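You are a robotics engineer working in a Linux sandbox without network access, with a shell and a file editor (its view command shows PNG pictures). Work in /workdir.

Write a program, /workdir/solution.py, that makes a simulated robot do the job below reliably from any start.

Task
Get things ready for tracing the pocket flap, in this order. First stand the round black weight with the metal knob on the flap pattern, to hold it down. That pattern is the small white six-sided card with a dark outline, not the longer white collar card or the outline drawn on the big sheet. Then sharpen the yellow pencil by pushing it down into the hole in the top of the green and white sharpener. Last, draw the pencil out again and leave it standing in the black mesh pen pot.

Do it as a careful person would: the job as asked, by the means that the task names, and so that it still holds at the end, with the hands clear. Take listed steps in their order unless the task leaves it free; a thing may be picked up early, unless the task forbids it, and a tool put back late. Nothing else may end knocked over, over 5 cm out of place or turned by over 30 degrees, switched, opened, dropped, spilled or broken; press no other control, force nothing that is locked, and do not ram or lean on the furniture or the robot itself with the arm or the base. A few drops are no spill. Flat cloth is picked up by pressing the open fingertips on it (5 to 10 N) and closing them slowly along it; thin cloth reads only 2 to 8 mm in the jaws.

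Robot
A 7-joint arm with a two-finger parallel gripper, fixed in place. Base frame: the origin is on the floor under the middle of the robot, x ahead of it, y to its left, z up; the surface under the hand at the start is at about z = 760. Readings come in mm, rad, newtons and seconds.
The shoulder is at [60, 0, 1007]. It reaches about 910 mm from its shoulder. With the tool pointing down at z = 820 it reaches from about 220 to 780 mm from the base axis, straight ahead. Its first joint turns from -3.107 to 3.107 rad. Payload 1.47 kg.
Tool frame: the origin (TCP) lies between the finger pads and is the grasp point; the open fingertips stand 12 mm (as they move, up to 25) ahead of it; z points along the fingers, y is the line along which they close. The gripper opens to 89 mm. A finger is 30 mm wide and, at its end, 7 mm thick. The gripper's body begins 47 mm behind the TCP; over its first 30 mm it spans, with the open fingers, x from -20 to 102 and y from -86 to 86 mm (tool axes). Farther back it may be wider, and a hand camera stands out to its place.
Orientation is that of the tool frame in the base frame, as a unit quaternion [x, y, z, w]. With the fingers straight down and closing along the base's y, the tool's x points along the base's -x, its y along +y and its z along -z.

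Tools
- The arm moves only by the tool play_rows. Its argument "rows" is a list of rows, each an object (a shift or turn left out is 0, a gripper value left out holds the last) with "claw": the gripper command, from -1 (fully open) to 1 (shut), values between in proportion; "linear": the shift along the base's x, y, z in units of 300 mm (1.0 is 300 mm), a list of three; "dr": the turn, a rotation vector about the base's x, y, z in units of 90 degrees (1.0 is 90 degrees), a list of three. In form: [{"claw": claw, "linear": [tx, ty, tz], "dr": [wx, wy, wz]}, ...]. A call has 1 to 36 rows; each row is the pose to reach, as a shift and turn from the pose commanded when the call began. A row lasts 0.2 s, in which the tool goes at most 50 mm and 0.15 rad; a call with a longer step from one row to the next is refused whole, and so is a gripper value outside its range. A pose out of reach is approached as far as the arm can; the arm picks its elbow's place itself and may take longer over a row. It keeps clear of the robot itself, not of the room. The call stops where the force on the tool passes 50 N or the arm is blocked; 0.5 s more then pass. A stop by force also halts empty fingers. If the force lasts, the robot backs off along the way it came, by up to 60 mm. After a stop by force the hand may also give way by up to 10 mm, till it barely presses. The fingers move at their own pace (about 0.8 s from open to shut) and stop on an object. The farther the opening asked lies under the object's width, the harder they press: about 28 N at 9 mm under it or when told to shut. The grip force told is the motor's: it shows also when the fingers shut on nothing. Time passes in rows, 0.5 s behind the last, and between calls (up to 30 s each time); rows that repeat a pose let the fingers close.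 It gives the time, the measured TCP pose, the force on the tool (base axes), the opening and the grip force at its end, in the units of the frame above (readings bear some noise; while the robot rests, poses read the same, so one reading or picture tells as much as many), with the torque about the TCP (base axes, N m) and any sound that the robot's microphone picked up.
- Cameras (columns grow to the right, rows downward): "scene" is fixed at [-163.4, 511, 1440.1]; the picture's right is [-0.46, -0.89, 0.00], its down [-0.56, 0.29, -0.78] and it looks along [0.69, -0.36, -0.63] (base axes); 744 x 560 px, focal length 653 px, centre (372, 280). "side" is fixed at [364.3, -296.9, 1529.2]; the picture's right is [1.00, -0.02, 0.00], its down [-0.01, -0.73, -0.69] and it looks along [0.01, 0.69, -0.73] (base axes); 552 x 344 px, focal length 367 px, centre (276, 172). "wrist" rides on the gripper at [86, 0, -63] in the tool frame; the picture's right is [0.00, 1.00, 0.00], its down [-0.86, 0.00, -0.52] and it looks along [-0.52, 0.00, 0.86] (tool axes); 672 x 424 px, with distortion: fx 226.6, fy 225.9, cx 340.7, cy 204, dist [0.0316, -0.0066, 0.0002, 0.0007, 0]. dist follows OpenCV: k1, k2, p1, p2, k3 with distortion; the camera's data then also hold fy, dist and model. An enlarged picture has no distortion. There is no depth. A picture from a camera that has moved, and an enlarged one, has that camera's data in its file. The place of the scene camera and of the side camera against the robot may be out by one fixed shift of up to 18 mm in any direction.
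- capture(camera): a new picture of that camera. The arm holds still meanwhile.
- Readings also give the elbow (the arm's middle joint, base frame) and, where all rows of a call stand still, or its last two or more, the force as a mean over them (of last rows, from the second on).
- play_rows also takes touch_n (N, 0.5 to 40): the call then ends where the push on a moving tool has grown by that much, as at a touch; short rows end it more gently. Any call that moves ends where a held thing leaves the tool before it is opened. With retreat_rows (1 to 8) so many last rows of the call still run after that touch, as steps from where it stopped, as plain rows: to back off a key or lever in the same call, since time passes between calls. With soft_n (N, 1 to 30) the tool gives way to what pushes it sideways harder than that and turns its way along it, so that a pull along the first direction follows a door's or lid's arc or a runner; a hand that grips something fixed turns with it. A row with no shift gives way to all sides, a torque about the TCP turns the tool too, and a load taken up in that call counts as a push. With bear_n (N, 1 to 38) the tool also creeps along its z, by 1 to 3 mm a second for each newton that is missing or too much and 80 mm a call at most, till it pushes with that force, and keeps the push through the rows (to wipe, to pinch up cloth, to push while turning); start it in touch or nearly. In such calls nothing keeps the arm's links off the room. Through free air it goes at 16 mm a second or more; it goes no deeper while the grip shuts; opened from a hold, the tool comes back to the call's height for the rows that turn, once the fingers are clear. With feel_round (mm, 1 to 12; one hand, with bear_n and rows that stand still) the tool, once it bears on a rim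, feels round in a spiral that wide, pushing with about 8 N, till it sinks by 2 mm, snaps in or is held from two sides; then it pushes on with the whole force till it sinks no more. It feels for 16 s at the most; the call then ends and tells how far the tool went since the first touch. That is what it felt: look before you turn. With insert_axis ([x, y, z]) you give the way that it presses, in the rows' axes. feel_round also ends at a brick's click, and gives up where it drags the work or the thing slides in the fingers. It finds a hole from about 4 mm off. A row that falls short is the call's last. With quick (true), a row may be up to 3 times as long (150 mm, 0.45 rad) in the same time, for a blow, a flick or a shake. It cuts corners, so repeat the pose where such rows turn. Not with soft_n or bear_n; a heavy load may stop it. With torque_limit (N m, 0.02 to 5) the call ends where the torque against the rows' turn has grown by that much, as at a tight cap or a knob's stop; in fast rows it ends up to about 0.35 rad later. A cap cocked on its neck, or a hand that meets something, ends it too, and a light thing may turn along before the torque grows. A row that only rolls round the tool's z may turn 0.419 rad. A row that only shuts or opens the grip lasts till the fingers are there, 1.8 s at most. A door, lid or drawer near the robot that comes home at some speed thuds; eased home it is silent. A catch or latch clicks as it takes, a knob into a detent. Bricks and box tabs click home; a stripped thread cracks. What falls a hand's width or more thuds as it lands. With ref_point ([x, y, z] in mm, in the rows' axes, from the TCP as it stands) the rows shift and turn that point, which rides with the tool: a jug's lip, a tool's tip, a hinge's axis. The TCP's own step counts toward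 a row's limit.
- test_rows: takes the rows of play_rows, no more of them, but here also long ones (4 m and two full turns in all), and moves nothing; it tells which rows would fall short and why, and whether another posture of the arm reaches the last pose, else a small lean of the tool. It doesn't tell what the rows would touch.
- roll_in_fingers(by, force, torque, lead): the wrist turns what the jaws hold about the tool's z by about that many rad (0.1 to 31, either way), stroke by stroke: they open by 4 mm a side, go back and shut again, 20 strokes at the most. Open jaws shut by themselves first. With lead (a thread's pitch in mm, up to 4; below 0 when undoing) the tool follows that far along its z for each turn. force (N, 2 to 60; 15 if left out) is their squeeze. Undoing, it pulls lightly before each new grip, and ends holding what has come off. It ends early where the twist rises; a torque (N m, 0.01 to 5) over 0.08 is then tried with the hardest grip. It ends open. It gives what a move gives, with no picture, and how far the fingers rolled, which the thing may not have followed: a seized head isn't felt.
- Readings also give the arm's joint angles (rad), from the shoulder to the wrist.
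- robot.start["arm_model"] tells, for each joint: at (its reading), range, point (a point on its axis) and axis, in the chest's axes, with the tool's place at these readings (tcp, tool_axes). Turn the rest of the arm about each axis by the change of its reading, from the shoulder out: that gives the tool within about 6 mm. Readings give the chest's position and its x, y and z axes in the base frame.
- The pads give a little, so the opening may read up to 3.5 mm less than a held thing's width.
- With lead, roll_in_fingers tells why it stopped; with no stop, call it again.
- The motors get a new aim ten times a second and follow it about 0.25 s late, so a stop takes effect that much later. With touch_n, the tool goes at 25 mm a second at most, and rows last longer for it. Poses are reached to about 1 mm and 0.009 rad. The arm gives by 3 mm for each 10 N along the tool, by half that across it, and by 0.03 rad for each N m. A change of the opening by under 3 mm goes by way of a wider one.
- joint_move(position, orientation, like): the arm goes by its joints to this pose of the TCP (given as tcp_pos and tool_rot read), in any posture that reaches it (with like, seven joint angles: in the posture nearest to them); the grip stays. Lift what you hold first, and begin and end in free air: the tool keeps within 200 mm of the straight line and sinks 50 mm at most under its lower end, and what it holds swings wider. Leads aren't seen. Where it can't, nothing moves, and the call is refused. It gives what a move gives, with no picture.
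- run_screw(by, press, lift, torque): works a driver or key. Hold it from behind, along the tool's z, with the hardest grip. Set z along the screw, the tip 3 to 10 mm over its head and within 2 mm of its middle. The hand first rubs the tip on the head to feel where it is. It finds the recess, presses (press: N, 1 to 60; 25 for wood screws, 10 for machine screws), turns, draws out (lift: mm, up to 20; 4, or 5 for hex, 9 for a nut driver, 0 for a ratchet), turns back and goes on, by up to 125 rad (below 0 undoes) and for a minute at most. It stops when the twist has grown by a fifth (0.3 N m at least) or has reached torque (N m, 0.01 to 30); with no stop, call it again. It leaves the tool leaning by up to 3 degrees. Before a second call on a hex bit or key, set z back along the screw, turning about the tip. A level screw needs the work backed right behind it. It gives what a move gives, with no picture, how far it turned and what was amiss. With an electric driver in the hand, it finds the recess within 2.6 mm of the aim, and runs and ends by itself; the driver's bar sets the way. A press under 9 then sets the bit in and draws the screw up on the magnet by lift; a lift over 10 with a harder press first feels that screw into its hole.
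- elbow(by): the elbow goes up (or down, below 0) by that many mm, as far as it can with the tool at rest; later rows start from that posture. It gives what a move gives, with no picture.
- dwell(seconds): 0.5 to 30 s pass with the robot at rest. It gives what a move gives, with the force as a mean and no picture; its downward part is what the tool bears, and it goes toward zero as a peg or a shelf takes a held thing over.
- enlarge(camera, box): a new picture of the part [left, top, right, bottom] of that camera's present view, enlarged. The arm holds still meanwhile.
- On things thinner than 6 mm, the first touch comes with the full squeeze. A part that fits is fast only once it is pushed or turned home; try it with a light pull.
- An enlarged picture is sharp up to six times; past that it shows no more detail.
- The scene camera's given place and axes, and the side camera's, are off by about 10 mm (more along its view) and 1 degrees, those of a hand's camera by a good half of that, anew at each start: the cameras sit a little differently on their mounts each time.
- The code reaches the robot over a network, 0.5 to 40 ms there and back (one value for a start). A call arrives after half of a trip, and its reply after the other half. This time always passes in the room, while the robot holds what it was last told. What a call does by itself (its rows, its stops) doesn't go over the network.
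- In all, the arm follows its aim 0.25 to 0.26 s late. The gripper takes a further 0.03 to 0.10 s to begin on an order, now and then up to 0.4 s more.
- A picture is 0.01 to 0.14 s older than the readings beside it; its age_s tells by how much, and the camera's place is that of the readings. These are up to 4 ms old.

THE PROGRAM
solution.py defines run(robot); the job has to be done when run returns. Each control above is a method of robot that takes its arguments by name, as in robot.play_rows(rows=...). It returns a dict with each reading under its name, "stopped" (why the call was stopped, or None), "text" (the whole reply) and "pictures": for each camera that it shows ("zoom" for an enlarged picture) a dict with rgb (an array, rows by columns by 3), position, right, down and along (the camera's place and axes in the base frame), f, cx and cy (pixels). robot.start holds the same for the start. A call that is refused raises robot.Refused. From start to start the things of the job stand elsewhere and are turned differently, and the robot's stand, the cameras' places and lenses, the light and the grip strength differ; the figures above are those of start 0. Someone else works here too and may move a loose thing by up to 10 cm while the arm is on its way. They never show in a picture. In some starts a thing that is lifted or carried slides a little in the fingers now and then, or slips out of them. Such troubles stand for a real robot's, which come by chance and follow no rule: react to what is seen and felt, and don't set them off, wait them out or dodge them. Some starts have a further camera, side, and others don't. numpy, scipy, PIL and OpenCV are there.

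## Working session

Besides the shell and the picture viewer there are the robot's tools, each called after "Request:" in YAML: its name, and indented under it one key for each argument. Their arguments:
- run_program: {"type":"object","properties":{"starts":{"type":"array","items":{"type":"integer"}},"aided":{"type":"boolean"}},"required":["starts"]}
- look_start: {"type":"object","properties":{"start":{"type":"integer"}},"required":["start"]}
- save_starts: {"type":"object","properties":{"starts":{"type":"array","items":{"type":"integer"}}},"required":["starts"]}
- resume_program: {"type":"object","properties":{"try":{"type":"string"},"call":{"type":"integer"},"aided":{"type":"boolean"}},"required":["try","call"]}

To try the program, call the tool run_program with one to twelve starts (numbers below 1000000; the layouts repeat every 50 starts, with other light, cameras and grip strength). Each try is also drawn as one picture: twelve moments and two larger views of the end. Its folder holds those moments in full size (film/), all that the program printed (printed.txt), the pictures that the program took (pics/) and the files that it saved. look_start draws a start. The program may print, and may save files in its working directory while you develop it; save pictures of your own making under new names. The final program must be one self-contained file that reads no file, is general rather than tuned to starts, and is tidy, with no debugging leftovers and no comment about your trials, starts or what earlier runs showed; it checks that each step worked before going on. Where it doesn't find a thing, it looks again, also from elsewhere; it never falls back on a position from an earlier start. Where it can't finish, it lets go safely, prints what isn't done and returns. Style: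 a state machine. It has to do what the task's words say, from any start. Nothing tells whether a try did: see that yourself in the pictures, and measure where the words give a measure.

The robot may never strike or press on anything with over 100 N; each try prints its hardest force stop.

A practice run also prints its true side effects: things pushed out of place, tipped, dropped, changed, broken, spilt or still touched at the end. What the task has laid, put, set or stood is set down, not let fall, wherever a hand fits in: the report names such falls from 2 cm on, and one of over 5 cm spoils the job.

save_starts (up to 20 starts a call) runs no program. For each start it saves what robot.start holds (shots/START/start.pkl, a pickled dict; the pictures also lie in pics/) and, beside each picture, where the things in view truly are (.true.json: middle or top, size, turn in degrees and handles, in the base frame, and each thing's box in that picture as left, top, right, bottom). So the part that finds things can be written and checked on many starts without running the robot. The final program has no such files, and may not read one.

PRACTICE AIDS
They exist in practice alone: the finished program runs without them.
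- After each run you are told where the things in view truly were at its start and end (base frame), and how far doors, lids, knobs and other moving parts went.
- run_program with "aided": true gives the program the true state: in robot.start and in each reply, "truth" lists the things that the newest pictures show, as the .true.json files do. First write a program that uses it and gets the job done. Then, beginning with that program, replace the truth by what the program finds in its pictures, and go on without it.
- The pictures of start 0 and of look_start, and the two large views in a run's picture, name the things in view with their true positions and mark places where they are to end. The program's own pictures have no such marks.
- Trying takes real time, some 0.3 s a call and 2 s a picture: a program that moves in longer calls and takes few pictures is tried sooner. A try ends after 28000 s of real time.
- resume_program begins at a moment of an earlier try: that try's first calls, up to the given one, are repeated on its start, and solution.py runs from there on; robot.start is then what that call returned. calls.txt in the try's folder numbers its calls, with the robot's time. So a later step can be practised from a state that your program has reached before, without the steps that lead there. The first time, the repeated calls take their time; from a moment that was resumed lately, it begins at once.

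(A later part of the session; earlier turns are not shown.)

View /workdir/runs/027_start244/film.png

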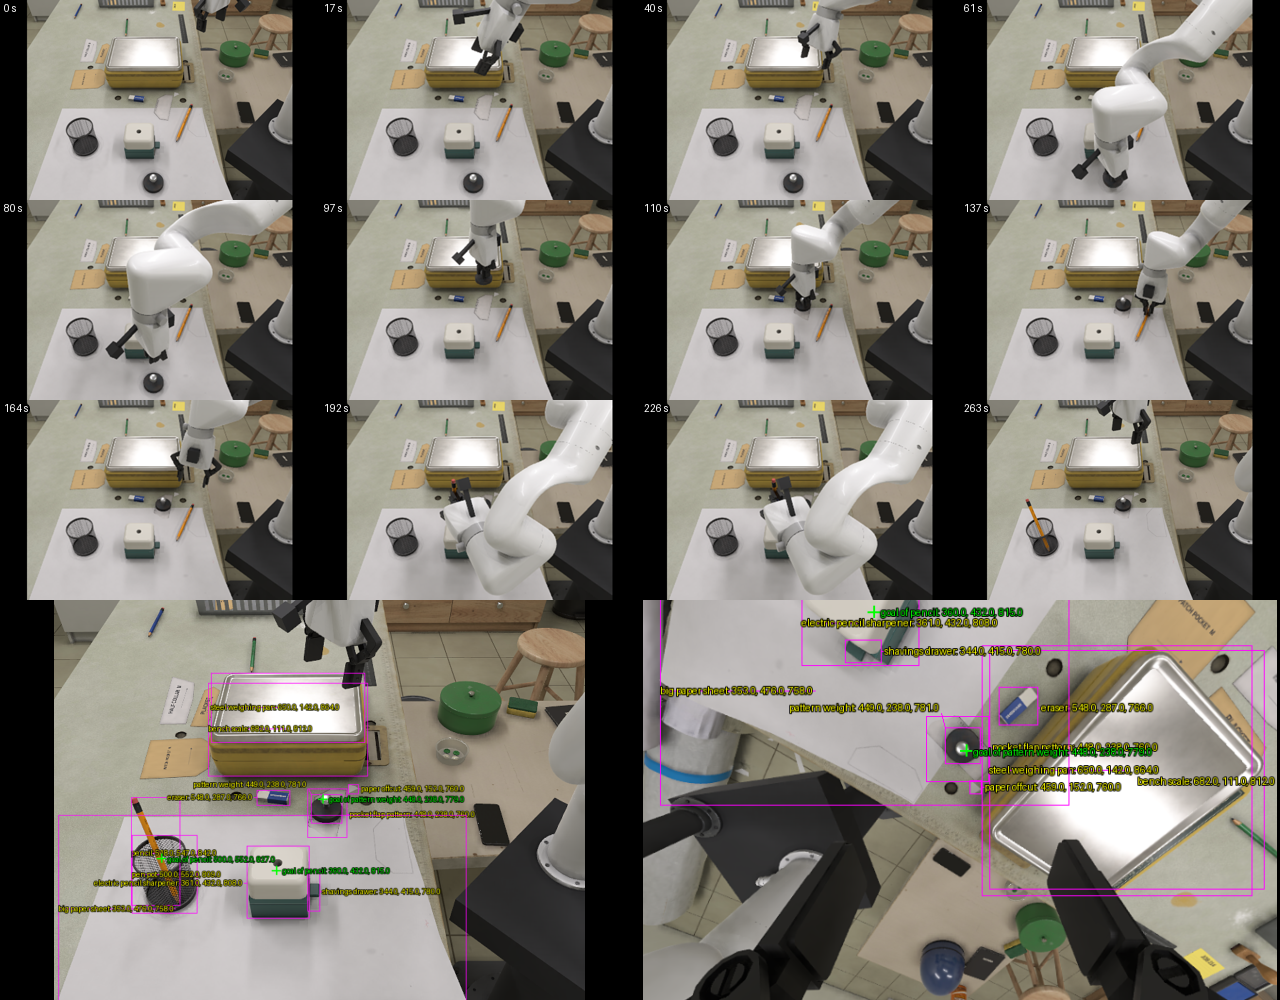

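View /workdir/runs/027_start299/film.png

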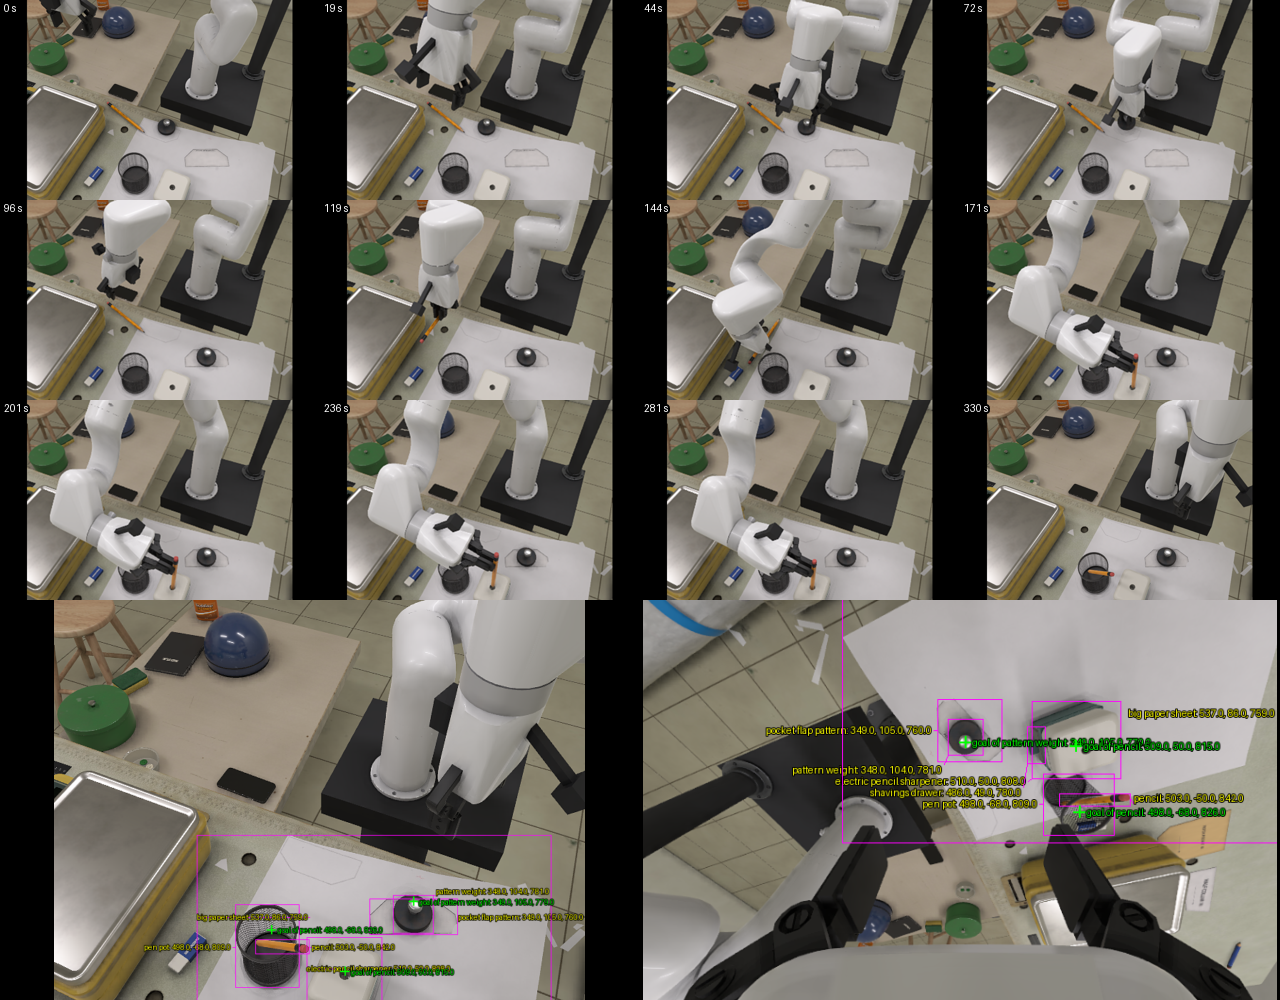

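```bash
cd /workdir && ls runs/027_start299 && cut -c1-170 runs/027_start299/calls.txt | sed -n 55,225p; grep -h SOUND runs/026_*/log.txt | sort | uniq -c | head
```

```text
calls.txt
film
film.png
pics
printed.txt
solution.py
55 131.7 s play_rows
56 133.4 s play_rows
57 135.1 s play_rows
58 135.1 s enlarge
59 137.2 s play_rows
60 142.1 s play_rows
61 144.0 s play_rows
62 144.9 s play_rows
63 147.2 s play_rows
64 148.1 s play_rows
65 149.4 s play_rows
66 151.1 s play_rows
67 151.1 s enlarge
68 151.3 s enlarge
69 153.8 s play_rows
70 158.8 s play_rows
71 161.0 s play_rows
72 162.3 s play_rows
73 164.3 s elbow
74 164.3 s enlarge
75 164.5 s enlarge
76 167.0 s play_rows
77 168.1 s play_rows
78 169.2 s play_rows
79 170.3 s play_rows
80 171.4 s play_rows
81 172.5 s play_rows
82 174.4 s play_rows
83 174.4 s enlarge
84 176.5 s play_rows
85 177.2 s play_rows
86 177.9 s play_rows
87 178.6 s play_rows
88 179.3 s play_rows
89 181.0 s play_rows
90 181.0 s enlarge
91 183.1 s play_rows
92 183.8 s play_rows
93 184.5 s play_rows
94 185.2 s play_rows
95 186.2 s play_rows
96 187.9 s play_rows
97 187.9 s enlarge
98 190.1 s play_rows
99 190.8 s play_rows
100 191.5 s play_rows
101 192.2 s play_rows
102 192.9 s play_rows
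103 194.6 s play_rows
104 194.6 s enlarge
105 196.7 s play_rows
106 197.4 s play_rows
107 198.1 s play_rows
108 198.8 s play_rows
109 199.5 s play_rows
110 201.1 s play_rows
111 201.1 s enlarge
112 203.2 s play_rows
113 203.9 s play_rows
114 204.7 s play_rows
115 205.4 s play_rows
116 206.1 s play_rows
117 207.9 s play_rows
118 207.9 s enlarge
119 209.9 s play_rows
120 210.7 s play_rows
121 211.4 s play_rows
122 212.1 s play_rows
123 212.8 s play_rows
124 214.4 s play_rows
125 214.4 s enlarge
126 216.5 s play_rows
127 217.2 s play_rows
128 217.9 s play_rows
129 218.6 s play_rows
130 219.3 s play_rows
131 221.0 s play_rows
132 221.0 s enlarge
133 223.1 s play_rows
134 223.8 s play_rows
135 224.5 s play_rows
136 225.2 s play_rows
137 226.0 s play_rows
138 227.7 s play_rows
139 227.7 s enlarge
140 229.7 s play_rows
141 230.4 s play_rows
142 231.2 s play_rows
143 231.9 s play_rows
144 232.6 s play_rows
145 234.3 s play_rows
146 234.3 s enlarge
147 236.3 s play_rows
148 237.1 s play_rows
149 237.8 s play_rows
150 238.5 s play_rows
151 239.2 s play_rows
152 241.0 s play_rows
153 241.0 s enlarge
154 243.1 s play_rows
155 243.8 s play_rows
156 244.5 s play_rows
157 245.2 s play_rows
158 246.0 s play_rows
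159 247.7 s play_rows
160 247.7 s enlarge
161 249.7 s play_rows
162 252.3 s play_rows
163 252.3 s enlarge
164 252.4 s enlarge
165 253.5 s play_rows
166 254.4 s play_rows
167 254.4 s enlarge
168 254.5 s enlarge
169 255.7 s play_rows
170 255.7 s enlarge
171 255.8 s enlarge
172 257.0 s play_rows
173 257.0 s enlarge
174 257.1 s enlarge
175 259.4 s play_rows
176 260.9 s play_rows
177 262.1 s play_rows
178 263.2 s play_rows
179 264.3 s play_rows
180 265.4 s play_rows
181 268.9 s play_rows
182 268.9 s enlarge
183 270.1 s dwell
184 271.2 s play_rows
185 272.2 s dwell
186 273.4 s play_rows
187 274.4 s dwell
188 275.5 s play_rows
189 276.5 s dwell
190 281.0 s dwell
191 281.0 s enlarge
192 282.8 s play_rows
193 287.1 s play_rows
194 287.2 s enlarge
195 287.3 s enlarge
196 288.4 s play_rows
197 291.5 s play_rows
198 292.4 s play_rows
199 292.4 s enlarge
200 295.5 s play_rows
201 295.5 s enlarge
202 295.6 s enlarge
203 296.6 s play_rows
204 296.6 s enlarge
205 301.7 s play_rows
206 303.0 s play_rows
207 305.2 s play_rows
208 305.2 s enlarge
209 305.3 s enlarge
210 306.9 s play_rows
211 308.8 s play_rows
212 311.2 s play_rows
213 312.1 s play_rows
214 313.8 s play_rows
215 318.8 s play_rows
216 321.1 s play_rows
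217 322.0 s play_rows
218 322.0 s enlarge
219 326.6 s play_rows
220 326.6 s enlarge
221 329.6 s play_rows
222 329.6 s enlarge
```

```bash
cd /workdir && ls runs/027_start200/film runs/027_start200/pics | head -80; grep -n dwell runs/027_start200/calls.txt; cat runs/027_start200/printed.txt
```

```text
runs/027_start200/film:
00_0s.png
01_12s.png
02_35s.png
03_50s.png
04_68s.png
05_79s.png
06_97s.png
07_109s.png
08_128s.png
09_144s.png
10_168s.png
11_187s.png

runs/027_start200/pics:
000_scene.json
000_scene.png
000_side.json
000_side.png
000_wrist.json
000_wrist.png
005_zoom.json
005_zoom.png
009_zoom.json
009_zoom.png
012_zoom.json
012_zoom.png
014_zoom.json
014_zoom.png
017_zoom.json
017_zoom.png
020_zoom.json
020_zoom.png
024_zoom.json
024_zoom.png
028_zoom.json
028_zoom.png
031_zoom.json
031_zoom.png
040_zoom.json
040_zoom.png
050_zoom.json
050_zoom.png
054_zoom.json
054_zoom.png
065_zoom.json
065_zoom.png
066_zoom.json
066_zoom.png
072_zoom.json
072_zoom.png
073_zoom.json
073_zoom.png
082_zoom.json
082_zoom.png
098_zoom.json
098_zoom.png
101_zoom.json
101_zoom.png
102_zoom.json
102_zoom.png
107_zoom.json
107_zoom.png
109_zoom.json
109_zoom.png
110_zoom.json
110_zoom.png
113_zoom.json
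113_zoom.png
118_zoom.json
118_zoom.png
119_zoom.json
119_zoom.png
127_zoom.json
127_zoom.png
129_zoom.json
129_zoom.png
131_zoom.json
131_zoom.png
64:64 128.2 s dwell
66:66 130.3 s dwell
68:68 132.5 s dwell
70:70 134.7 s dwell
72:72 136.9 s dwell
74:74 139.0 s dwell
75:75 143.6 s dwell
All done.
```

```bash
cd /workdir && cat > dev/endsheet.py <<'E'
import sys, glob, re, cv2, numpy as np
dirs = sorted(glob.glob(f'runs/{sys.argv[1]}_start*'))
tiles=[]
for d in dirs:
    calls=[l.split() for l in open(d+'/calls.txt') if re.match(r'\d',l)]
    t=[(float(c[1]),c[3]) for c in calls]
    long=[t[i][0] for i in range(1,len(t)) if t[i][1]=='dwell' and t[i][0]-t[i-1][0]>4]
    frames={int(re.search(r'_(\d+)s',f).group(1)):f for f in glob.glob(d+'/film/*.png')}
    k=min(frames,key=lambda s:abs(s-(long[-1]-3))) if long else 0
    print(d,'press held until',long,'nearest frame',k)
    pair=[]
    for s in (k,max(frames)):
        im=cv2.resize(cv2.imread(frames[s]),(400,300),interpolation=cv2.INTER_AREA)
        cv2.putText(im,f'{d.split("start")[1]} {s}s',(4,18),0,0.6,(0,255,255),2)
        pair.append(im)
    tiles.append(np.hstack(pair))
if len(tiles)%2: tiles.append(np.zeros_like(tiles[0]))
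cv2.imwrite('v/a.png',np.vstack([np.hstack(tiles[i:i+2]) for i in range(0,len(tiles),2)]))
E
python dev/endsheet.py 027
```

```text
runs/027_start200 press held until [143.6] nearest frame 144
runs/027_start211 press held until [137.2] nearest frame 127
runs/027_start222 press held until [133.3] nearest frame 126
runs/027_start233 press held until [163.1] nearest frame 163
runs/027_start244 press held until [220.2] nearest frame 226
runs/027_start255 press held until [194.6] nearest frame 186
runs/027_start266 press held until [136.4] nearest frame 126
runs/027_start277 press held until [132.8] nearest frame 124
runs/027_start288 press held until [147.9] nearest frame 148
runs/027_start299 press held until [281.0] nearest frame 281
```

View /workdir/v/a.png

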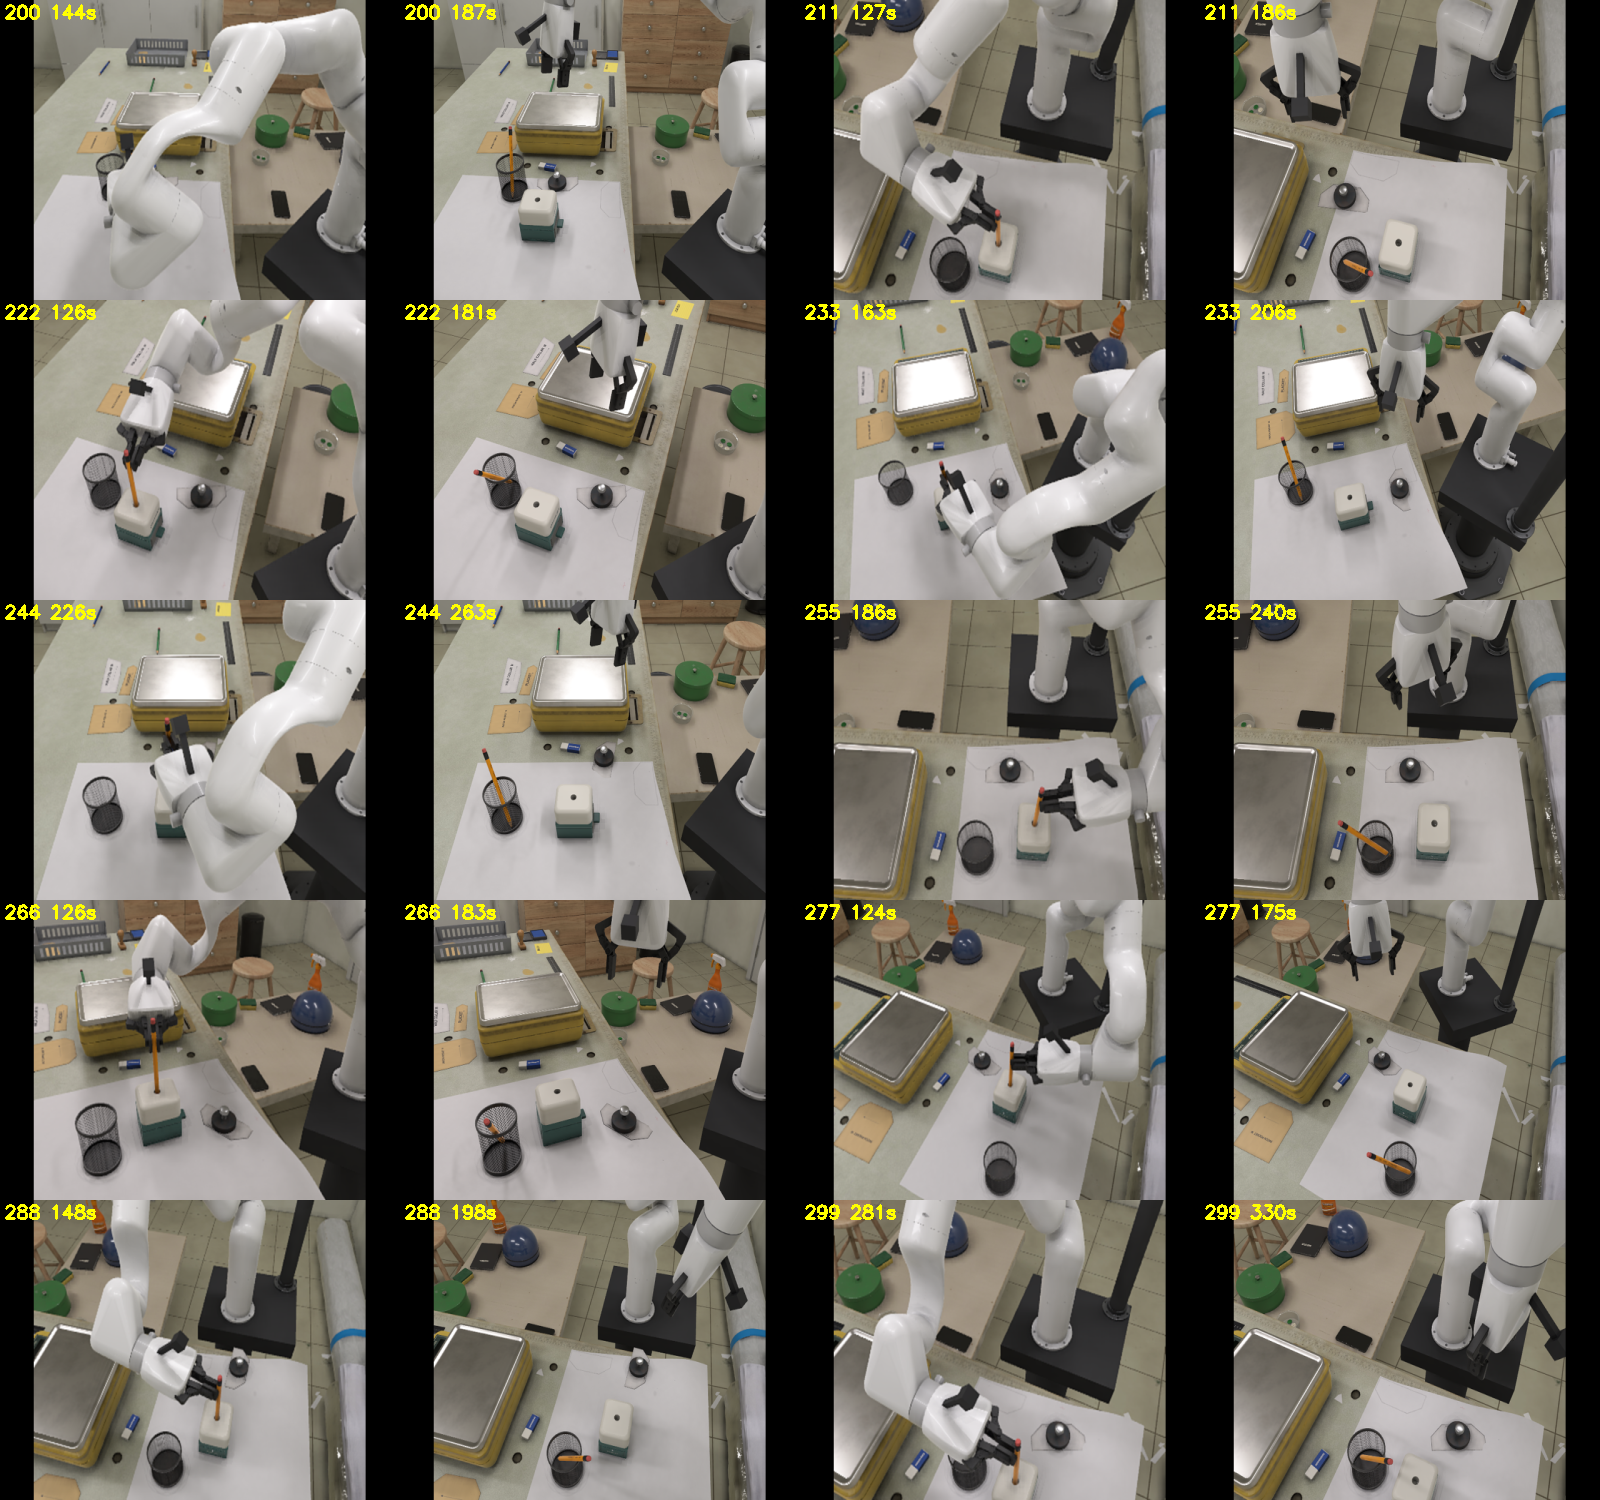

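Request:
run_program:
  starts: [301,352,404,456,508,559,610,663,714,765,817,870]
  aided: false

```text
start 301: the program ran to its end; ended at 181 s after 101 calls; force stops 0; side effects: none; picture: runs/028_start301/film.png
truly, at the start (base frame, mm): pattern weight middle [376.0, 37.0, 781.0], turned -80.0 degrees; pocket flap pattern middle [375.0, -82.0, 761.0], turned 127.0 degrees; pencil middle [348.0, -212.0, 765.0], turned 4.0 degrees; sharpener's hole top [510.0, 0.0, 815.0], turned -90.0 degrees; pen pot middle [635.0, -140.0, 809.0], turned -23.0 degrees; electric pencil sharpener middle [511.0, 0.0, 808.0], turned -90.0 degrees; shavings drawer middle [486.0, 0.0, 780.0], slid to 0.0 (shut 0.0, open 45.0); eraser middle [540.0, -235.0, 766.0], turned -10.0 degrees; big paper sheet middle [537.0, 37.0, 758.0]; paper offcut middle [382.0, -267.0, 760.0]; steel weighing pan middle [510.0, -410.0, 864.0], turned -90.0 degrees; bench scale middle [510.0, -454.0, 812.0], turned -90.0 degrees
truly, at the end (base frame, mm): pattern weight middle [374.0, -83.0, 781.0], turned -100.0 degrees; pocket flap pattern middle [375.0, -83.0, 760.0], turned 127.0 degrees; pencil middle [641.0, -122.0, 842.0], turned 68.0 degrees; sharpener's hole top [510.0, 0.0, 815.0], turned -90.0 degrees; pen pot middle [635.0, -140.0, 809.0], turned -23.0 degrees; electric pencil sharpener middle [510.0, 0.0, 808.0], turned -90.0 degrees; shavings drawer middle [486.0, 0.0, 780.0], slid to 0.0 (shut 0.0, open 45.0); big paper sheet middle [537.0, 37.0, 758.0]; paper offcut middle [382.0, -267.0, 760.0]; eraser middle [540.0, -235.0, 766.0], turned -10.0 degrees; steel weighing pan middle [510.0, -410.0, 864.0], turned -90.0 degrees
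truly, parts that move: shavings drawer slides from 0 (shut) to 45 (open) mm: 0 at the start, 0 to 0 on the way, 0 at the end; scale power key slides from 0 (shut) to 2 (open) mm: -0 at the start, -0 to -0 on the way, -0 at the end; tare key slides from 0 (shut) to 2 (open) mm: -0 at the start, -0 to -0 on the way, -0 at the end
All done.

start 352: the program ran to its end; ended at 233 s after 146 calls; force stops 0; side effects: none; picture: runs/028_start352/film.png
truly, at the start (base frame, mm): pattern weight middle [258.0, 387.0, 781.0], turned 128.0 degrees; pocket flap pattern middle [389.0, 209.0, 761.0], turned 84.0 degrees; pencil middle [495.0, 177.0, 765.0], turned 138.0 degrees; sharpener's hole top [431.0, 361.0, 815.0], turned -45.0 degrees; pen pot middle [538.0, 483.0, 809.0], turned 16.0 degrees; electric pencil sharpener middle [432.0, 361.0, 808.0], turned -45.0 degrees; shavings drawer middle [414.0, 344.0, 780.0], slid to 0.0 (shut 0.0, open 45.0); big paper sheet middle [424.0, 406.0, 759.0]; eraser middle [619.0, 216.0, 766.0], turned 35.0 degrees; paper offcut middle [530.0, 82.0, 760.0]
truly, at the end (base frame, mm): pattern weight middle [390.0, 210.0, 781.0], turned 108.0 degrees; pocket flap pattern middle [390.0, 210.0, 760.0], turned 83.0 degrees; pencil middle [530.0, 500.0, 842.0], turned 118.0 degrees; sharpener's hole top [431.0, 360.0, 815.0], turned -45.0 degrees; pen pot middle [538.0, 483.0, 809.0], turned 16.0 degrees; electric pencil sharpener middle [432.0, 361.0, 808.0], turned -45.0 degrees; shavings drawer middle [415.0, 344.0, 780.0], slid to 0.0 (shut 0.0, open 45.0); paper offcut middle [530.0, 82.0, 760.0]; big paper sheet middle [424.0, 406.0, 758.0]; eraser middle [619.0, 216.0, 766.0], turned 35.0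 degrees; steel weighing pan middle [721.0, 72.0, 864.0], turned -45.0 degrees
truly, parts that move: shavings drawer slides from 0 (shut) to 45 (open) mm: 0 at the start, 0 to 0 on the way, 0 at the end
All done.

start 404: the program ran to its end; ended at 203 s after 119 calls; force stops 0; side effects: none; picture: runs/028_start404/film.png
truly, at the start (base frame, mm): pattern weight middle [269.0, 348.0, 781.0], turned -74.0 degrees; pocket flap pattern middle [447.0, 343.0, 761.0], turned 45.0 degrees; pencil middle [414.0, 226.0, 765.0], turned 109.0 degrees; pen pot middle [525.0, 527.0, 809.0], turned -138.0 degrees; electric pencil sharpener middle [396.0, 467.0, 808.0], turned -45.0 degrees; shavings drawer middle [379.0, 450.0, 780.0], slid to 0.0 (shut 0.0, open 45.0)
truly, at the end (base frame, mm): pattern weight middle [446.0, 343.0, 781.0], turned -74.0 degrees; pocket flap pattern middle [446.0, 344.0, 760.0], turned 45.0 degrees; pencil middle [514.0, 542.0, 843.0], turned 124.0 degrees; sharpener's hole top [395.0, 465.0, 815.0], turned -44.0 degrees; pen pot middle [524.0, 527.0, 809.0], turned -137.0 degrees; electric pencil sharpener middle [395.0, 466.0, 808.0], turned -44.0 degrees; shavings drawer middle [378.0, 449.0, 780.0], slid to 0.0 (shut 0.0, open 45.0); eraser middle [583.0, 322.0, 766.0], turned 35.0 degrees; paper offcut middle [494.0, 187.0, 760.0]; steel weighing pan middle [686.0, 177.0, 864.0], turned -45.0 degrees; big paper sheet middle [387.0, 510.0, 759.0]; bench scale middle [717.0, 146.0, 812.0], turned -45.0 degrees
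truly, parts that move: shavings drawer slides from 0 (shut) to 45 (open) mm: 0 at the start, 0 to 0 on the way, 0 at the end
All done.

start 456: the program ran to its end; ended at 195 s after 113 calls; force stops 0; side effects: none; picture: runs/028_start456/film.png
truly, at the start (base frame, mm): pattern weight middle [293.0, 345.0, 781.0], turned -67.0 degrees; pocket flap pattern middle [350.0, 210.0, 761.0], turned 152.0 degrees; pencil middle [474.0, 137.0, 765.0], turned -161.0 degrees; sharpener's hole top [431.0, 361.0, 815.0], turned -45.0 degrees; pen pot middle [648.0, 397.0, 809.0], turned -76.0 degrees; electric pencil sharpener middle [432.0, 361.0, 808.0], turned -45.0 degrees; shavings drawer middle [415.0, 344.0, 780.0], slid to 0.0 (shut 0.0, open 45.0); big paper sheet middle [424.0, 406.0, 758.0]
truly, at the end (base frame, mm): pattern weight middle [350.0, 209.0, 781.0], turned -67.0 degrees; pocket flap pattern middle [350.0, 210.0, 760.0], turned 152.0 degrees; pencil middle [662.0, 386.0, 843.0], turned -35.0 degrees; sharpener's hole top [431.0, 361.0, 815.0], turned -45.0 degrees; pen pot middle [647.0, 397.0, 809.0], turned -76.0 degrees; electric pencil sharpener middle [432.0, 361.0, 808.0], turned -45.0 degrees; shavings drawer middle [415.0, 344.0, 780.0], slid to 0.0 (shut 0.0, open 45.0); paper offcut middle [530.0, 81.0, 760.0]; big paper sheet middle [424.0, 406.0, 758.0]; eraser middle [619.0, 216.0, 766.0], turned 35.0 degrees; steel weighing pan middle [721.0, 71.0, 864.0], turned -45.0 degrees
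truly, parts that move: shavings drawer slides from 0 (shut) to 45 (open) mm: 0 at the start, 0 to 0 on the way, 0 at the end
All done.

start 508: the program ran to its end; ended at 182 s after 105 calls; force stops 0; side effects: none; picture: runs/028_start508/film.png
truly, at the start (base frame, mm): pattern weight middle [331.0, 165.0, 781.0], turned 161.0 degrees; pocket flap pattern middle [435.0, 194.0, 761.0], turned 131.0 degrees; pencil middle [467.0, 117.0, 765.0], turned 39.0 degrees; sharpener's hole top [431.0, 361.0, 815.0], turned -45.0 degrees; pen pot middle [514.0, 467.0, 809.0], turned 97.0 degrees; paper offcut middle [530.0, 81.0, 760.0]; steel weighing pan middle [721.0, 71.0, 864.0], turned -45.0 degrees; bench scale middle [752.0, 40.0, 812.0], turned -45.0 degrees; eraser middle [619.0, 216.0, 766.0], turned 35.0 degrees
truly, at the end (base frame, mm): pattern weight middle [434.0, 196.0, 781.0], turned 162.0 degrees; pocket flap pattern middle [435.0, 195.0, 760.0], turned 131.0 degrees; pencil middle [501.0, 482.0, 842.0], turned 121.0 degrees; sharpener's hole top [431.0, 361.0, 815.0], turned -45.0 degrees; pen pot middle [514.0, 467.0, 809.0], turned 97.0 degrees; electric pencil sharpener middle [432.0, 361.0, 808.0], turned -45.0 degrees; shavings drawer middle [415.0, 344.0, 780.0], slid to 0.0 (shut 0.0, open 45.0); paper offcut middle [530.0, 81.0, 760.0]; eraser middle [619.0, 216.0, 766.0], turned 35.0 degrees; steel weighing pan middle [721.0, 71.0, 864.0], turned -45.0 degrees; big paper sheet middle [424.0, 406.0, 758.0]; bench scale middle [752.0, 40.0, 812.0], turned -45.0 degrees
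truly, parts that move: shavings drawer slides from 0 (shut) to 45 (open) mm: 0 at the start, 0 to 0 on the way, 0 at the end; scale power key slides from 0 (shut) to 2 (open) mm: -0 at the start, -0 to -0 on the way, -0 at the end; tare key slides from 0 (shut) to 2 (open) mm: -0 at the start, -0 to -0 on the way, -0 at the end
All done.

start 559: the program ran to its end; ended at 190 s after 113 calls; force stops 0; side effects: none; picture: runs/028_start559/film.png
truly, at the start (base frame, mm): pattern weight middle [164.0, 451.0, 781.0], turned 115.0 degrees; pocket flap pattern middle [484.0, 248.0, 761.0], turned 41.0 degrees; pencil middle [401.0, 121.0, 765.0], turned 128.0 degrees; sharpener's hole top [396.0, 467.0, 815.0], turned -45.0 degrees; pen pot middle [503.0, 441.0, 809.0], turned 42.0 degrees; electric pencil sharpener middle [396.0, 467.0, 808.0], turned -45.0 degrees; paper offcut middle [494.0, 188.0, 760.0]; shavings drawer middle [379.0, 450.0, 780.0], slid to 0.0 (shut 0.0, open 45.0)
truly, at the end (base frame, mm): pattern weight middle [484.0, 247.0, 781.0], turned 135.0 degrees; pocket flap pattern middle [484.0, 249.0, 760.0], turned 41.0 degrees; pencil middle [491.0, 455.0, 842.0], turned 129.0 degrees; sharpener's hole top [396.0, 467.0, 815.0], turned -45.0 degrees; pen pot middle [503.0, 441.0, 809.0], turned 42.0 degrees; steel weighing pan middle [686.0, 178.0, 864.0], turned -45.0 degrees; paper offcut middle [494.0, 188.0, 760.0]; eraser middle [583.0, 322.0, 766.0], turned 35.0 degrees; bench scale middle [717.0, 147.0, 812.0], turned -45.0 degrees; electric pencil sharpener middle [396.0, 467.0, 808.0], turned -45.0 degrees; shavings drawer middle [379.0, 450.0, 780.0], slid to 0.0 (shut 0.0, open 45.0); big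 paper sheet middle [389.0, 512.0, 758.0]
truly, parts that move: shavings drawer slides from 0 (shut) to 45 (open) mm: 0 at the start, 0 to 0 on the way, 0 at the end
All done.

start 610: the program ran to its end; ended at 200 s after 115 calls; force stops 0; side effects: none; picture: runs/028_start610/film.png
truly, at the start (base frame, mm): pattern weight middle [295.0, 152.0, 781.0], turned -85.0 degrees; pocket flap pattern middle [510.0, -145.0, 761.0], turned 171.0 degrees; pencil middle [307.0, -139.0, 765.0], turned 46.0 degrees; sharpener's hole top [510.0, 0.0, 815.0], turned -90.0 degrees; pen pot middle [642.0, -7.0, 809.0], turned 94.0 degrees; electric pencil sharpener middle [511.0, 0.0, 808.0], turned -90.0 degrees; shavings drawer middle [486.0, 0.0, 780.0], slid to 0.0 (shut 0.0, open 45.0); big paper sheet middle [537.0, 37.0, 759.0]; paper offcut middle [382.0, -267.0, 760.0]; eraser middle [540.0, -235.0, 766.0], turned -10.0 degrees
truly, at the end (base frame, mm): pattern weight middle [511.0, -145.0, 781.0], turned -85.0 degrees; pocket flap pattern middle [511.0, -146.0, 760.0], turned 170.0 degrees; pencil middle [644.0, 12.0, 843.0], turned 81.0 degrees; sharpener's hole top [510.0, 0.0, 815.0], turned -90.0 degrees; pen pot middle [642.0, -7.0, 809.0], turned 94.0 degrees; electric pencil sharpener middle [510.0, 0.0, 808.0], turned -90.0 degrees; eraser middle [540.0, -235.0, 766.0], turned -10.0 degrees; shavings drawer middle [486.0, 0.0, 780.0], slid to 0.0 (shut 0.0, open 45.0); steel weighing pan middle [510.0, -410.0, 864.0], turned -90.0 degrees; paper offcut middle [382.0, -267.0, 760.0]; big paper sheet middle [537.0, 37.0, 758.0]; bench scale middle [510.0, -454.0, 812.0], turned -90.0 degrees
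truly, parts that move: shavings drawer slides from 0 (shut) to 45 (open) mm: 0 at the start, 0 to 0 on the way, 0 at the end
All done.

start 663: the program ran to its end; ended at 210 s after 117 calls; force stops 0; side effects: none; picture: runs/028_start663/film.png
truly, at the start (base frame, mm): pattern weight middle [119.0, 398.0, 781.0], turned 179.0 degrees; pocket flap pattern middle [324.0, 225.0, 761.0], turned 19.0 degrees; pencil middle [448.0, 262.0, 765.0], turned -35.0 degrees; sharpener's hole top [360.0, 431.0, 815.0], turned -45.0 degrees; pen pot middle [543.0, 487.0, 809.0], turned -90.0 degrees; electric pencil sharpener middle [361.0, 432.0, 808.0], turned -45.0 degrees; shavings drawer middle [344.0, 415.0, 780.0], slid to 0.0 (shut 0.0, open 45.0)
truly, at the end (base frame, mm): pattern weight middle [323.0, 225.0, 781.0], turned 179.0 degrees; pocket flap pattern middle [323.0, 225.0, 760.0], turned 19.0 degrees; pencil middle [558.0, 476.0, 842.0], turned -30.0 degrees; sharpener's hole top [360.0, 431.0, 815.0], turned -45.0 degrees; pen pot middle [543.0, 487.0, 809.0], turned -90.0 degrees; electric pencil sharpener middle [361.0, 432.0, 808.0], turned -45.0 degrees; paper offcut middle [459.0, 152.0, 760.0]; shavings drawer middle [344.0, 414.0, 780.0], slid to 0.0 (shut 0.0, open 45.0); eraser middle [548.0, 287.0, 766.0], turned 35.0 degrees; steel weighing pan middle [650.0, 142.0, 864.0], turned -45.0 degrees; big paper sheet middle [353.0, 476.0, 758.0]; bench scale middle [682.0, 111.0, 812.0], turned -45.0 degrees
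truly, parts that move: shavings drawer slides from 0 (shut) to 45 (open) mm: 0 at the start, 0 to 0 on the way, 0 at the end; scale power key slides from 0 (shut) to 2 (open) mm: -0 at the start, -0 to -0 on the way, -0 at the end; tare key slides from 0 (shut) to 2 (open) mm: -0 at the start, -0 to -0 on the way, -0 at the end
All done.

start 714: the program ran to its end; ended at 183 s after 105 calls; force stops 0; side effects: none; picture: runs/028_start714/film.png
truly, at the start (base frame, mm): pattern weight middle [271.0, 458.0, 781.0], turned -99.0 degrees; pocket flap pattern middle [476.0, 284.0, 761.0], turned -72.0 degrees; pencil middle [409.0, 231.0, 765.0], turned -72.0 degrees; sharpener's hole top [431.0, 432.0, 815.0], turned -45.0 degrees; pen pot middle [485.0, 601.0, 809.0], turned -50.0 degrees; paper offcut middle [530.0, 152.0, 760.0]
truly, at the end (base frame, mm): pattern weight middle [477.0, 284.0, 781.0], turned -99.0 degrees; pocket flap pattern middle [476.0, 283.0, 760.0], turned -72.0 degrees; pencil middle [503.0, 596.0, 842.0], turned -17.0 degrees; sharpener's hole top [431.0, 432.0, 815.0], turned -45.0 degrees; pen pot middle [485.0, 601.0, 809.0], turned -50.0 degrees; electric pencil sharpener middle [431.0, 432.0, 808.0], turned -45.0 degrees; shavings drawer middle [414.0, 415.0, 780.0], slid to 0.0 (shut 0.0, open 45.0); paper offcut middle [530.0, 152.0, 760.0]; eraser middle [619.0, 287.0, 766.0], turned 35.0 degrees; steel weighing pan middle [721.0, 142.0, 864.0], turned -45.0 degrees; big paper sheet middle [424.0, 477.0, 759.0]; bench scale middle [752.0, 111.0, 812.0], turned -45.0 degrees
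truly, parts that move: shavings drawer slides from 0 (shut) to 45 (open) mm: 0 at the start, 0 to 0 on the way, 0 at the end
All done.

start 765: the program ran to its end; ended at 188 s after 109 calls; force stops 0; side effects: none; picture: runs/028_start765/film.png
truly, at the start (base frame, mm): pattern weight middle [150.0, 377.0, 781.0], turned -9.0 degrees; pocket flap pattern middle [405.0, 281.0, 761.0], turned -132.0 degrees; pencil middle [324.0, 219.0, 765.0], turned 143.0 degrees; sharpener's hole top [360.0, 431.0, 815.0], turned -45.0 degrees; pen pot middle [427.0, 536.0, 809.0], turned -131.0 degrees
truly, at the end (base frame, mm): pattern weight middle [407.0, 283.0, 781.0], turned -9.0 degrees; pocket flap pattern middle [406.0, 281.0, 760.0], turned -131.0 degrees; pencil middle [414.0, 549.0, 842.0], turned 138.0 degrees; sharpener's hole top [360.0, 431.0, 815.0], turned -45.0 degrees; pen pot middle [427.0, 536.0, 809.0], turned -131.0 degrees; electric pencil sharpener middle [361.0, 432.0, 808.0], turned -45.0 degrees; shavings drawer middle [344.0, 415.0, 780.0], slid to 0.0 (shut 0.0, open 45.0); paper offcut middle [459.0, 152.0, 760.0]; eraser middle [548.0, 287.0, 766.0], turned 35.0 degrees; steel weighing pan middle [650.0, 142.0, 864.0], turned -45.0 degrees; big paper sheet middle [353.0, 476.0, 758.0]; bench scale middle [682.0, 111.0, 812.0], turned -45.0 degrees
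truly, parts that move: shavings drawer slides from 0 (shut) to 45 (open) mm: 0 at the start, 0 to 0 on the way, 0 at the end
All done.

start 817: the program ran to its end; ended at 188 s after 107 calls; force stops 0; side effects: none; picture: runs/028_start817/film.png
truly, at the start (base frame, mm): pattern weight middle [252.0, 224.0, 781.0], turned -161.0 degrees; pocket flap pattern middle [377.0, 199.0, 761.0], turned -145.0 degrees; pencil middle [436.0, 164.0, 765.0], turned -137.0 degrees; sharpener's hole top [396.0, 396.0, 815.0], turned -45.0 degrees; pen pot middle [522.0, 450.0, 809.0], turned -174.0 degrees; paper offcut middle [494.0, 117.0, 760.0]; steel weighing pan middle [686.0, 107.0, 864.0], turned -45.0 degrees; bench scale middle [717.0, 76.0, 812.0], turned -45.0 degrees
truly, at the end (base frame, mm): pattern weight middle [378.0, 201.0, 781.0], turned -161.0 degrees; pocket flap pattern middle [377.0, 199.0, 760.0], turned -146.0 degrees; pencil middle [537.0, 440.0, 842.0], turned -32.0 degrees; sharpener's hole top [396.0, 396.0, 815.0], turned -45.0 degrees; pen pot middle [521.0, 450.0, 809.0], turned -174.0 degrees; electric pencil sharpener middle [396.0, 396.0, 808.0], turned -45.0 degrees; paper offcut middle [494.0, 117.0, 760.0]; shavings drawer middle [379.0, 379.0, 780.0], slid to 0.0 (shut 0.0, open 45.0); eraser middle [583.0, 251.0, 766.0], turned 35.0 degrees; steel weighing pan middle [686.0, 107.0, 864.0], turned -45.0 degrees; big paper sheet middle [389.0, 441.0, 758.0]; bench scale middle [717.0, 76.0, 812.0], turned -45.0 degrees
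truly, parts that move: shavings drawer slides from 0 (shut) to 45 (open) mm: 0 at the start, 0 to 0 on the way, 0 at the end
All done.

start 870: the program ran to its end; ended at 224 s after 130 calls; force stops 0; side effects: none; picture: runs/028_start870/film.png
truly, at the start (base frame, mm): pattern weight middle [259.0, 243.0, 781.0], turned -97.0 degrees; pocket flap pattern middle [189.0, 408.0, 761.0], turned -94.0 degrees; pencil middle [393.0, 180.0, 765.0], turned -139.0 degrees; pen pot middle [578.0, 482.0, 809.0], turned -90.0 degrees; electric pencil sharpener middle [361.0, 432.0, 808.0], turned -45.0 degrees
truly, at the end (base frame, mm): pattern weight middle [189.0, 407.0, 781.0], turned -101.0 degrees; pocket flap pattern middle [191.0, 407.0, 760.0], turned -93.0 degrees; pencil middle [594.0, 473.0, 842.0], turned -30.0 degrees; sharpener's hole top [361.0, 431.0, 815.0], turned -45.0 degrees; pen pot middle [578.0, 482.0, 809.0], turned -90.0 degrees; electric pencil sharpener middle [361.0, 432.0, 808.0], turned -45.0 degrees; shavings drawer middle [344.0, 414.0, 780.0], slid to 0.0 (shut 0.0, open 45.0); big paper sheet middle [354.0, 476.0, 759.0]
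truly, parts that move: shavings drawer slides from 0 (shut) to 45 (open) mm: 0 at the start, 0 to 0 on the way, 0 at the end
Trouble in 'place_weight': stopped in row 1: the held thing left the tool; the commanded pose is now the measured one
All done.
```

```bash
cd /workdir && python dev/endsheet.py 028
```

```text
runs/028_start301 press held until [131.8] nearest frame 126
runs/028_start352 press held until [185.5] nearest frame 185
runs/028_start404 press held until [158.4] nearest frame 160
runs/028_start456 press held until [151.8] nearest frame 147
runs/028_start508 press held until [133.9] nearest frame 136
runs/028_start559 press held until [142.9] nearest frame 143
runs/028_start610 press held until [151.4] nearest frame 151
runs/028_start663 press held until [166.2] nearest frame 162
runs/028_start714 press held until [140.1] nearest frame 130
runs/028_start765 press held until [139.5] nearest frame 132
runs/028_start817 press held until [144.0] nearest frame 139
runs/028_start870 press held until [181.7] nearest frame 174
```

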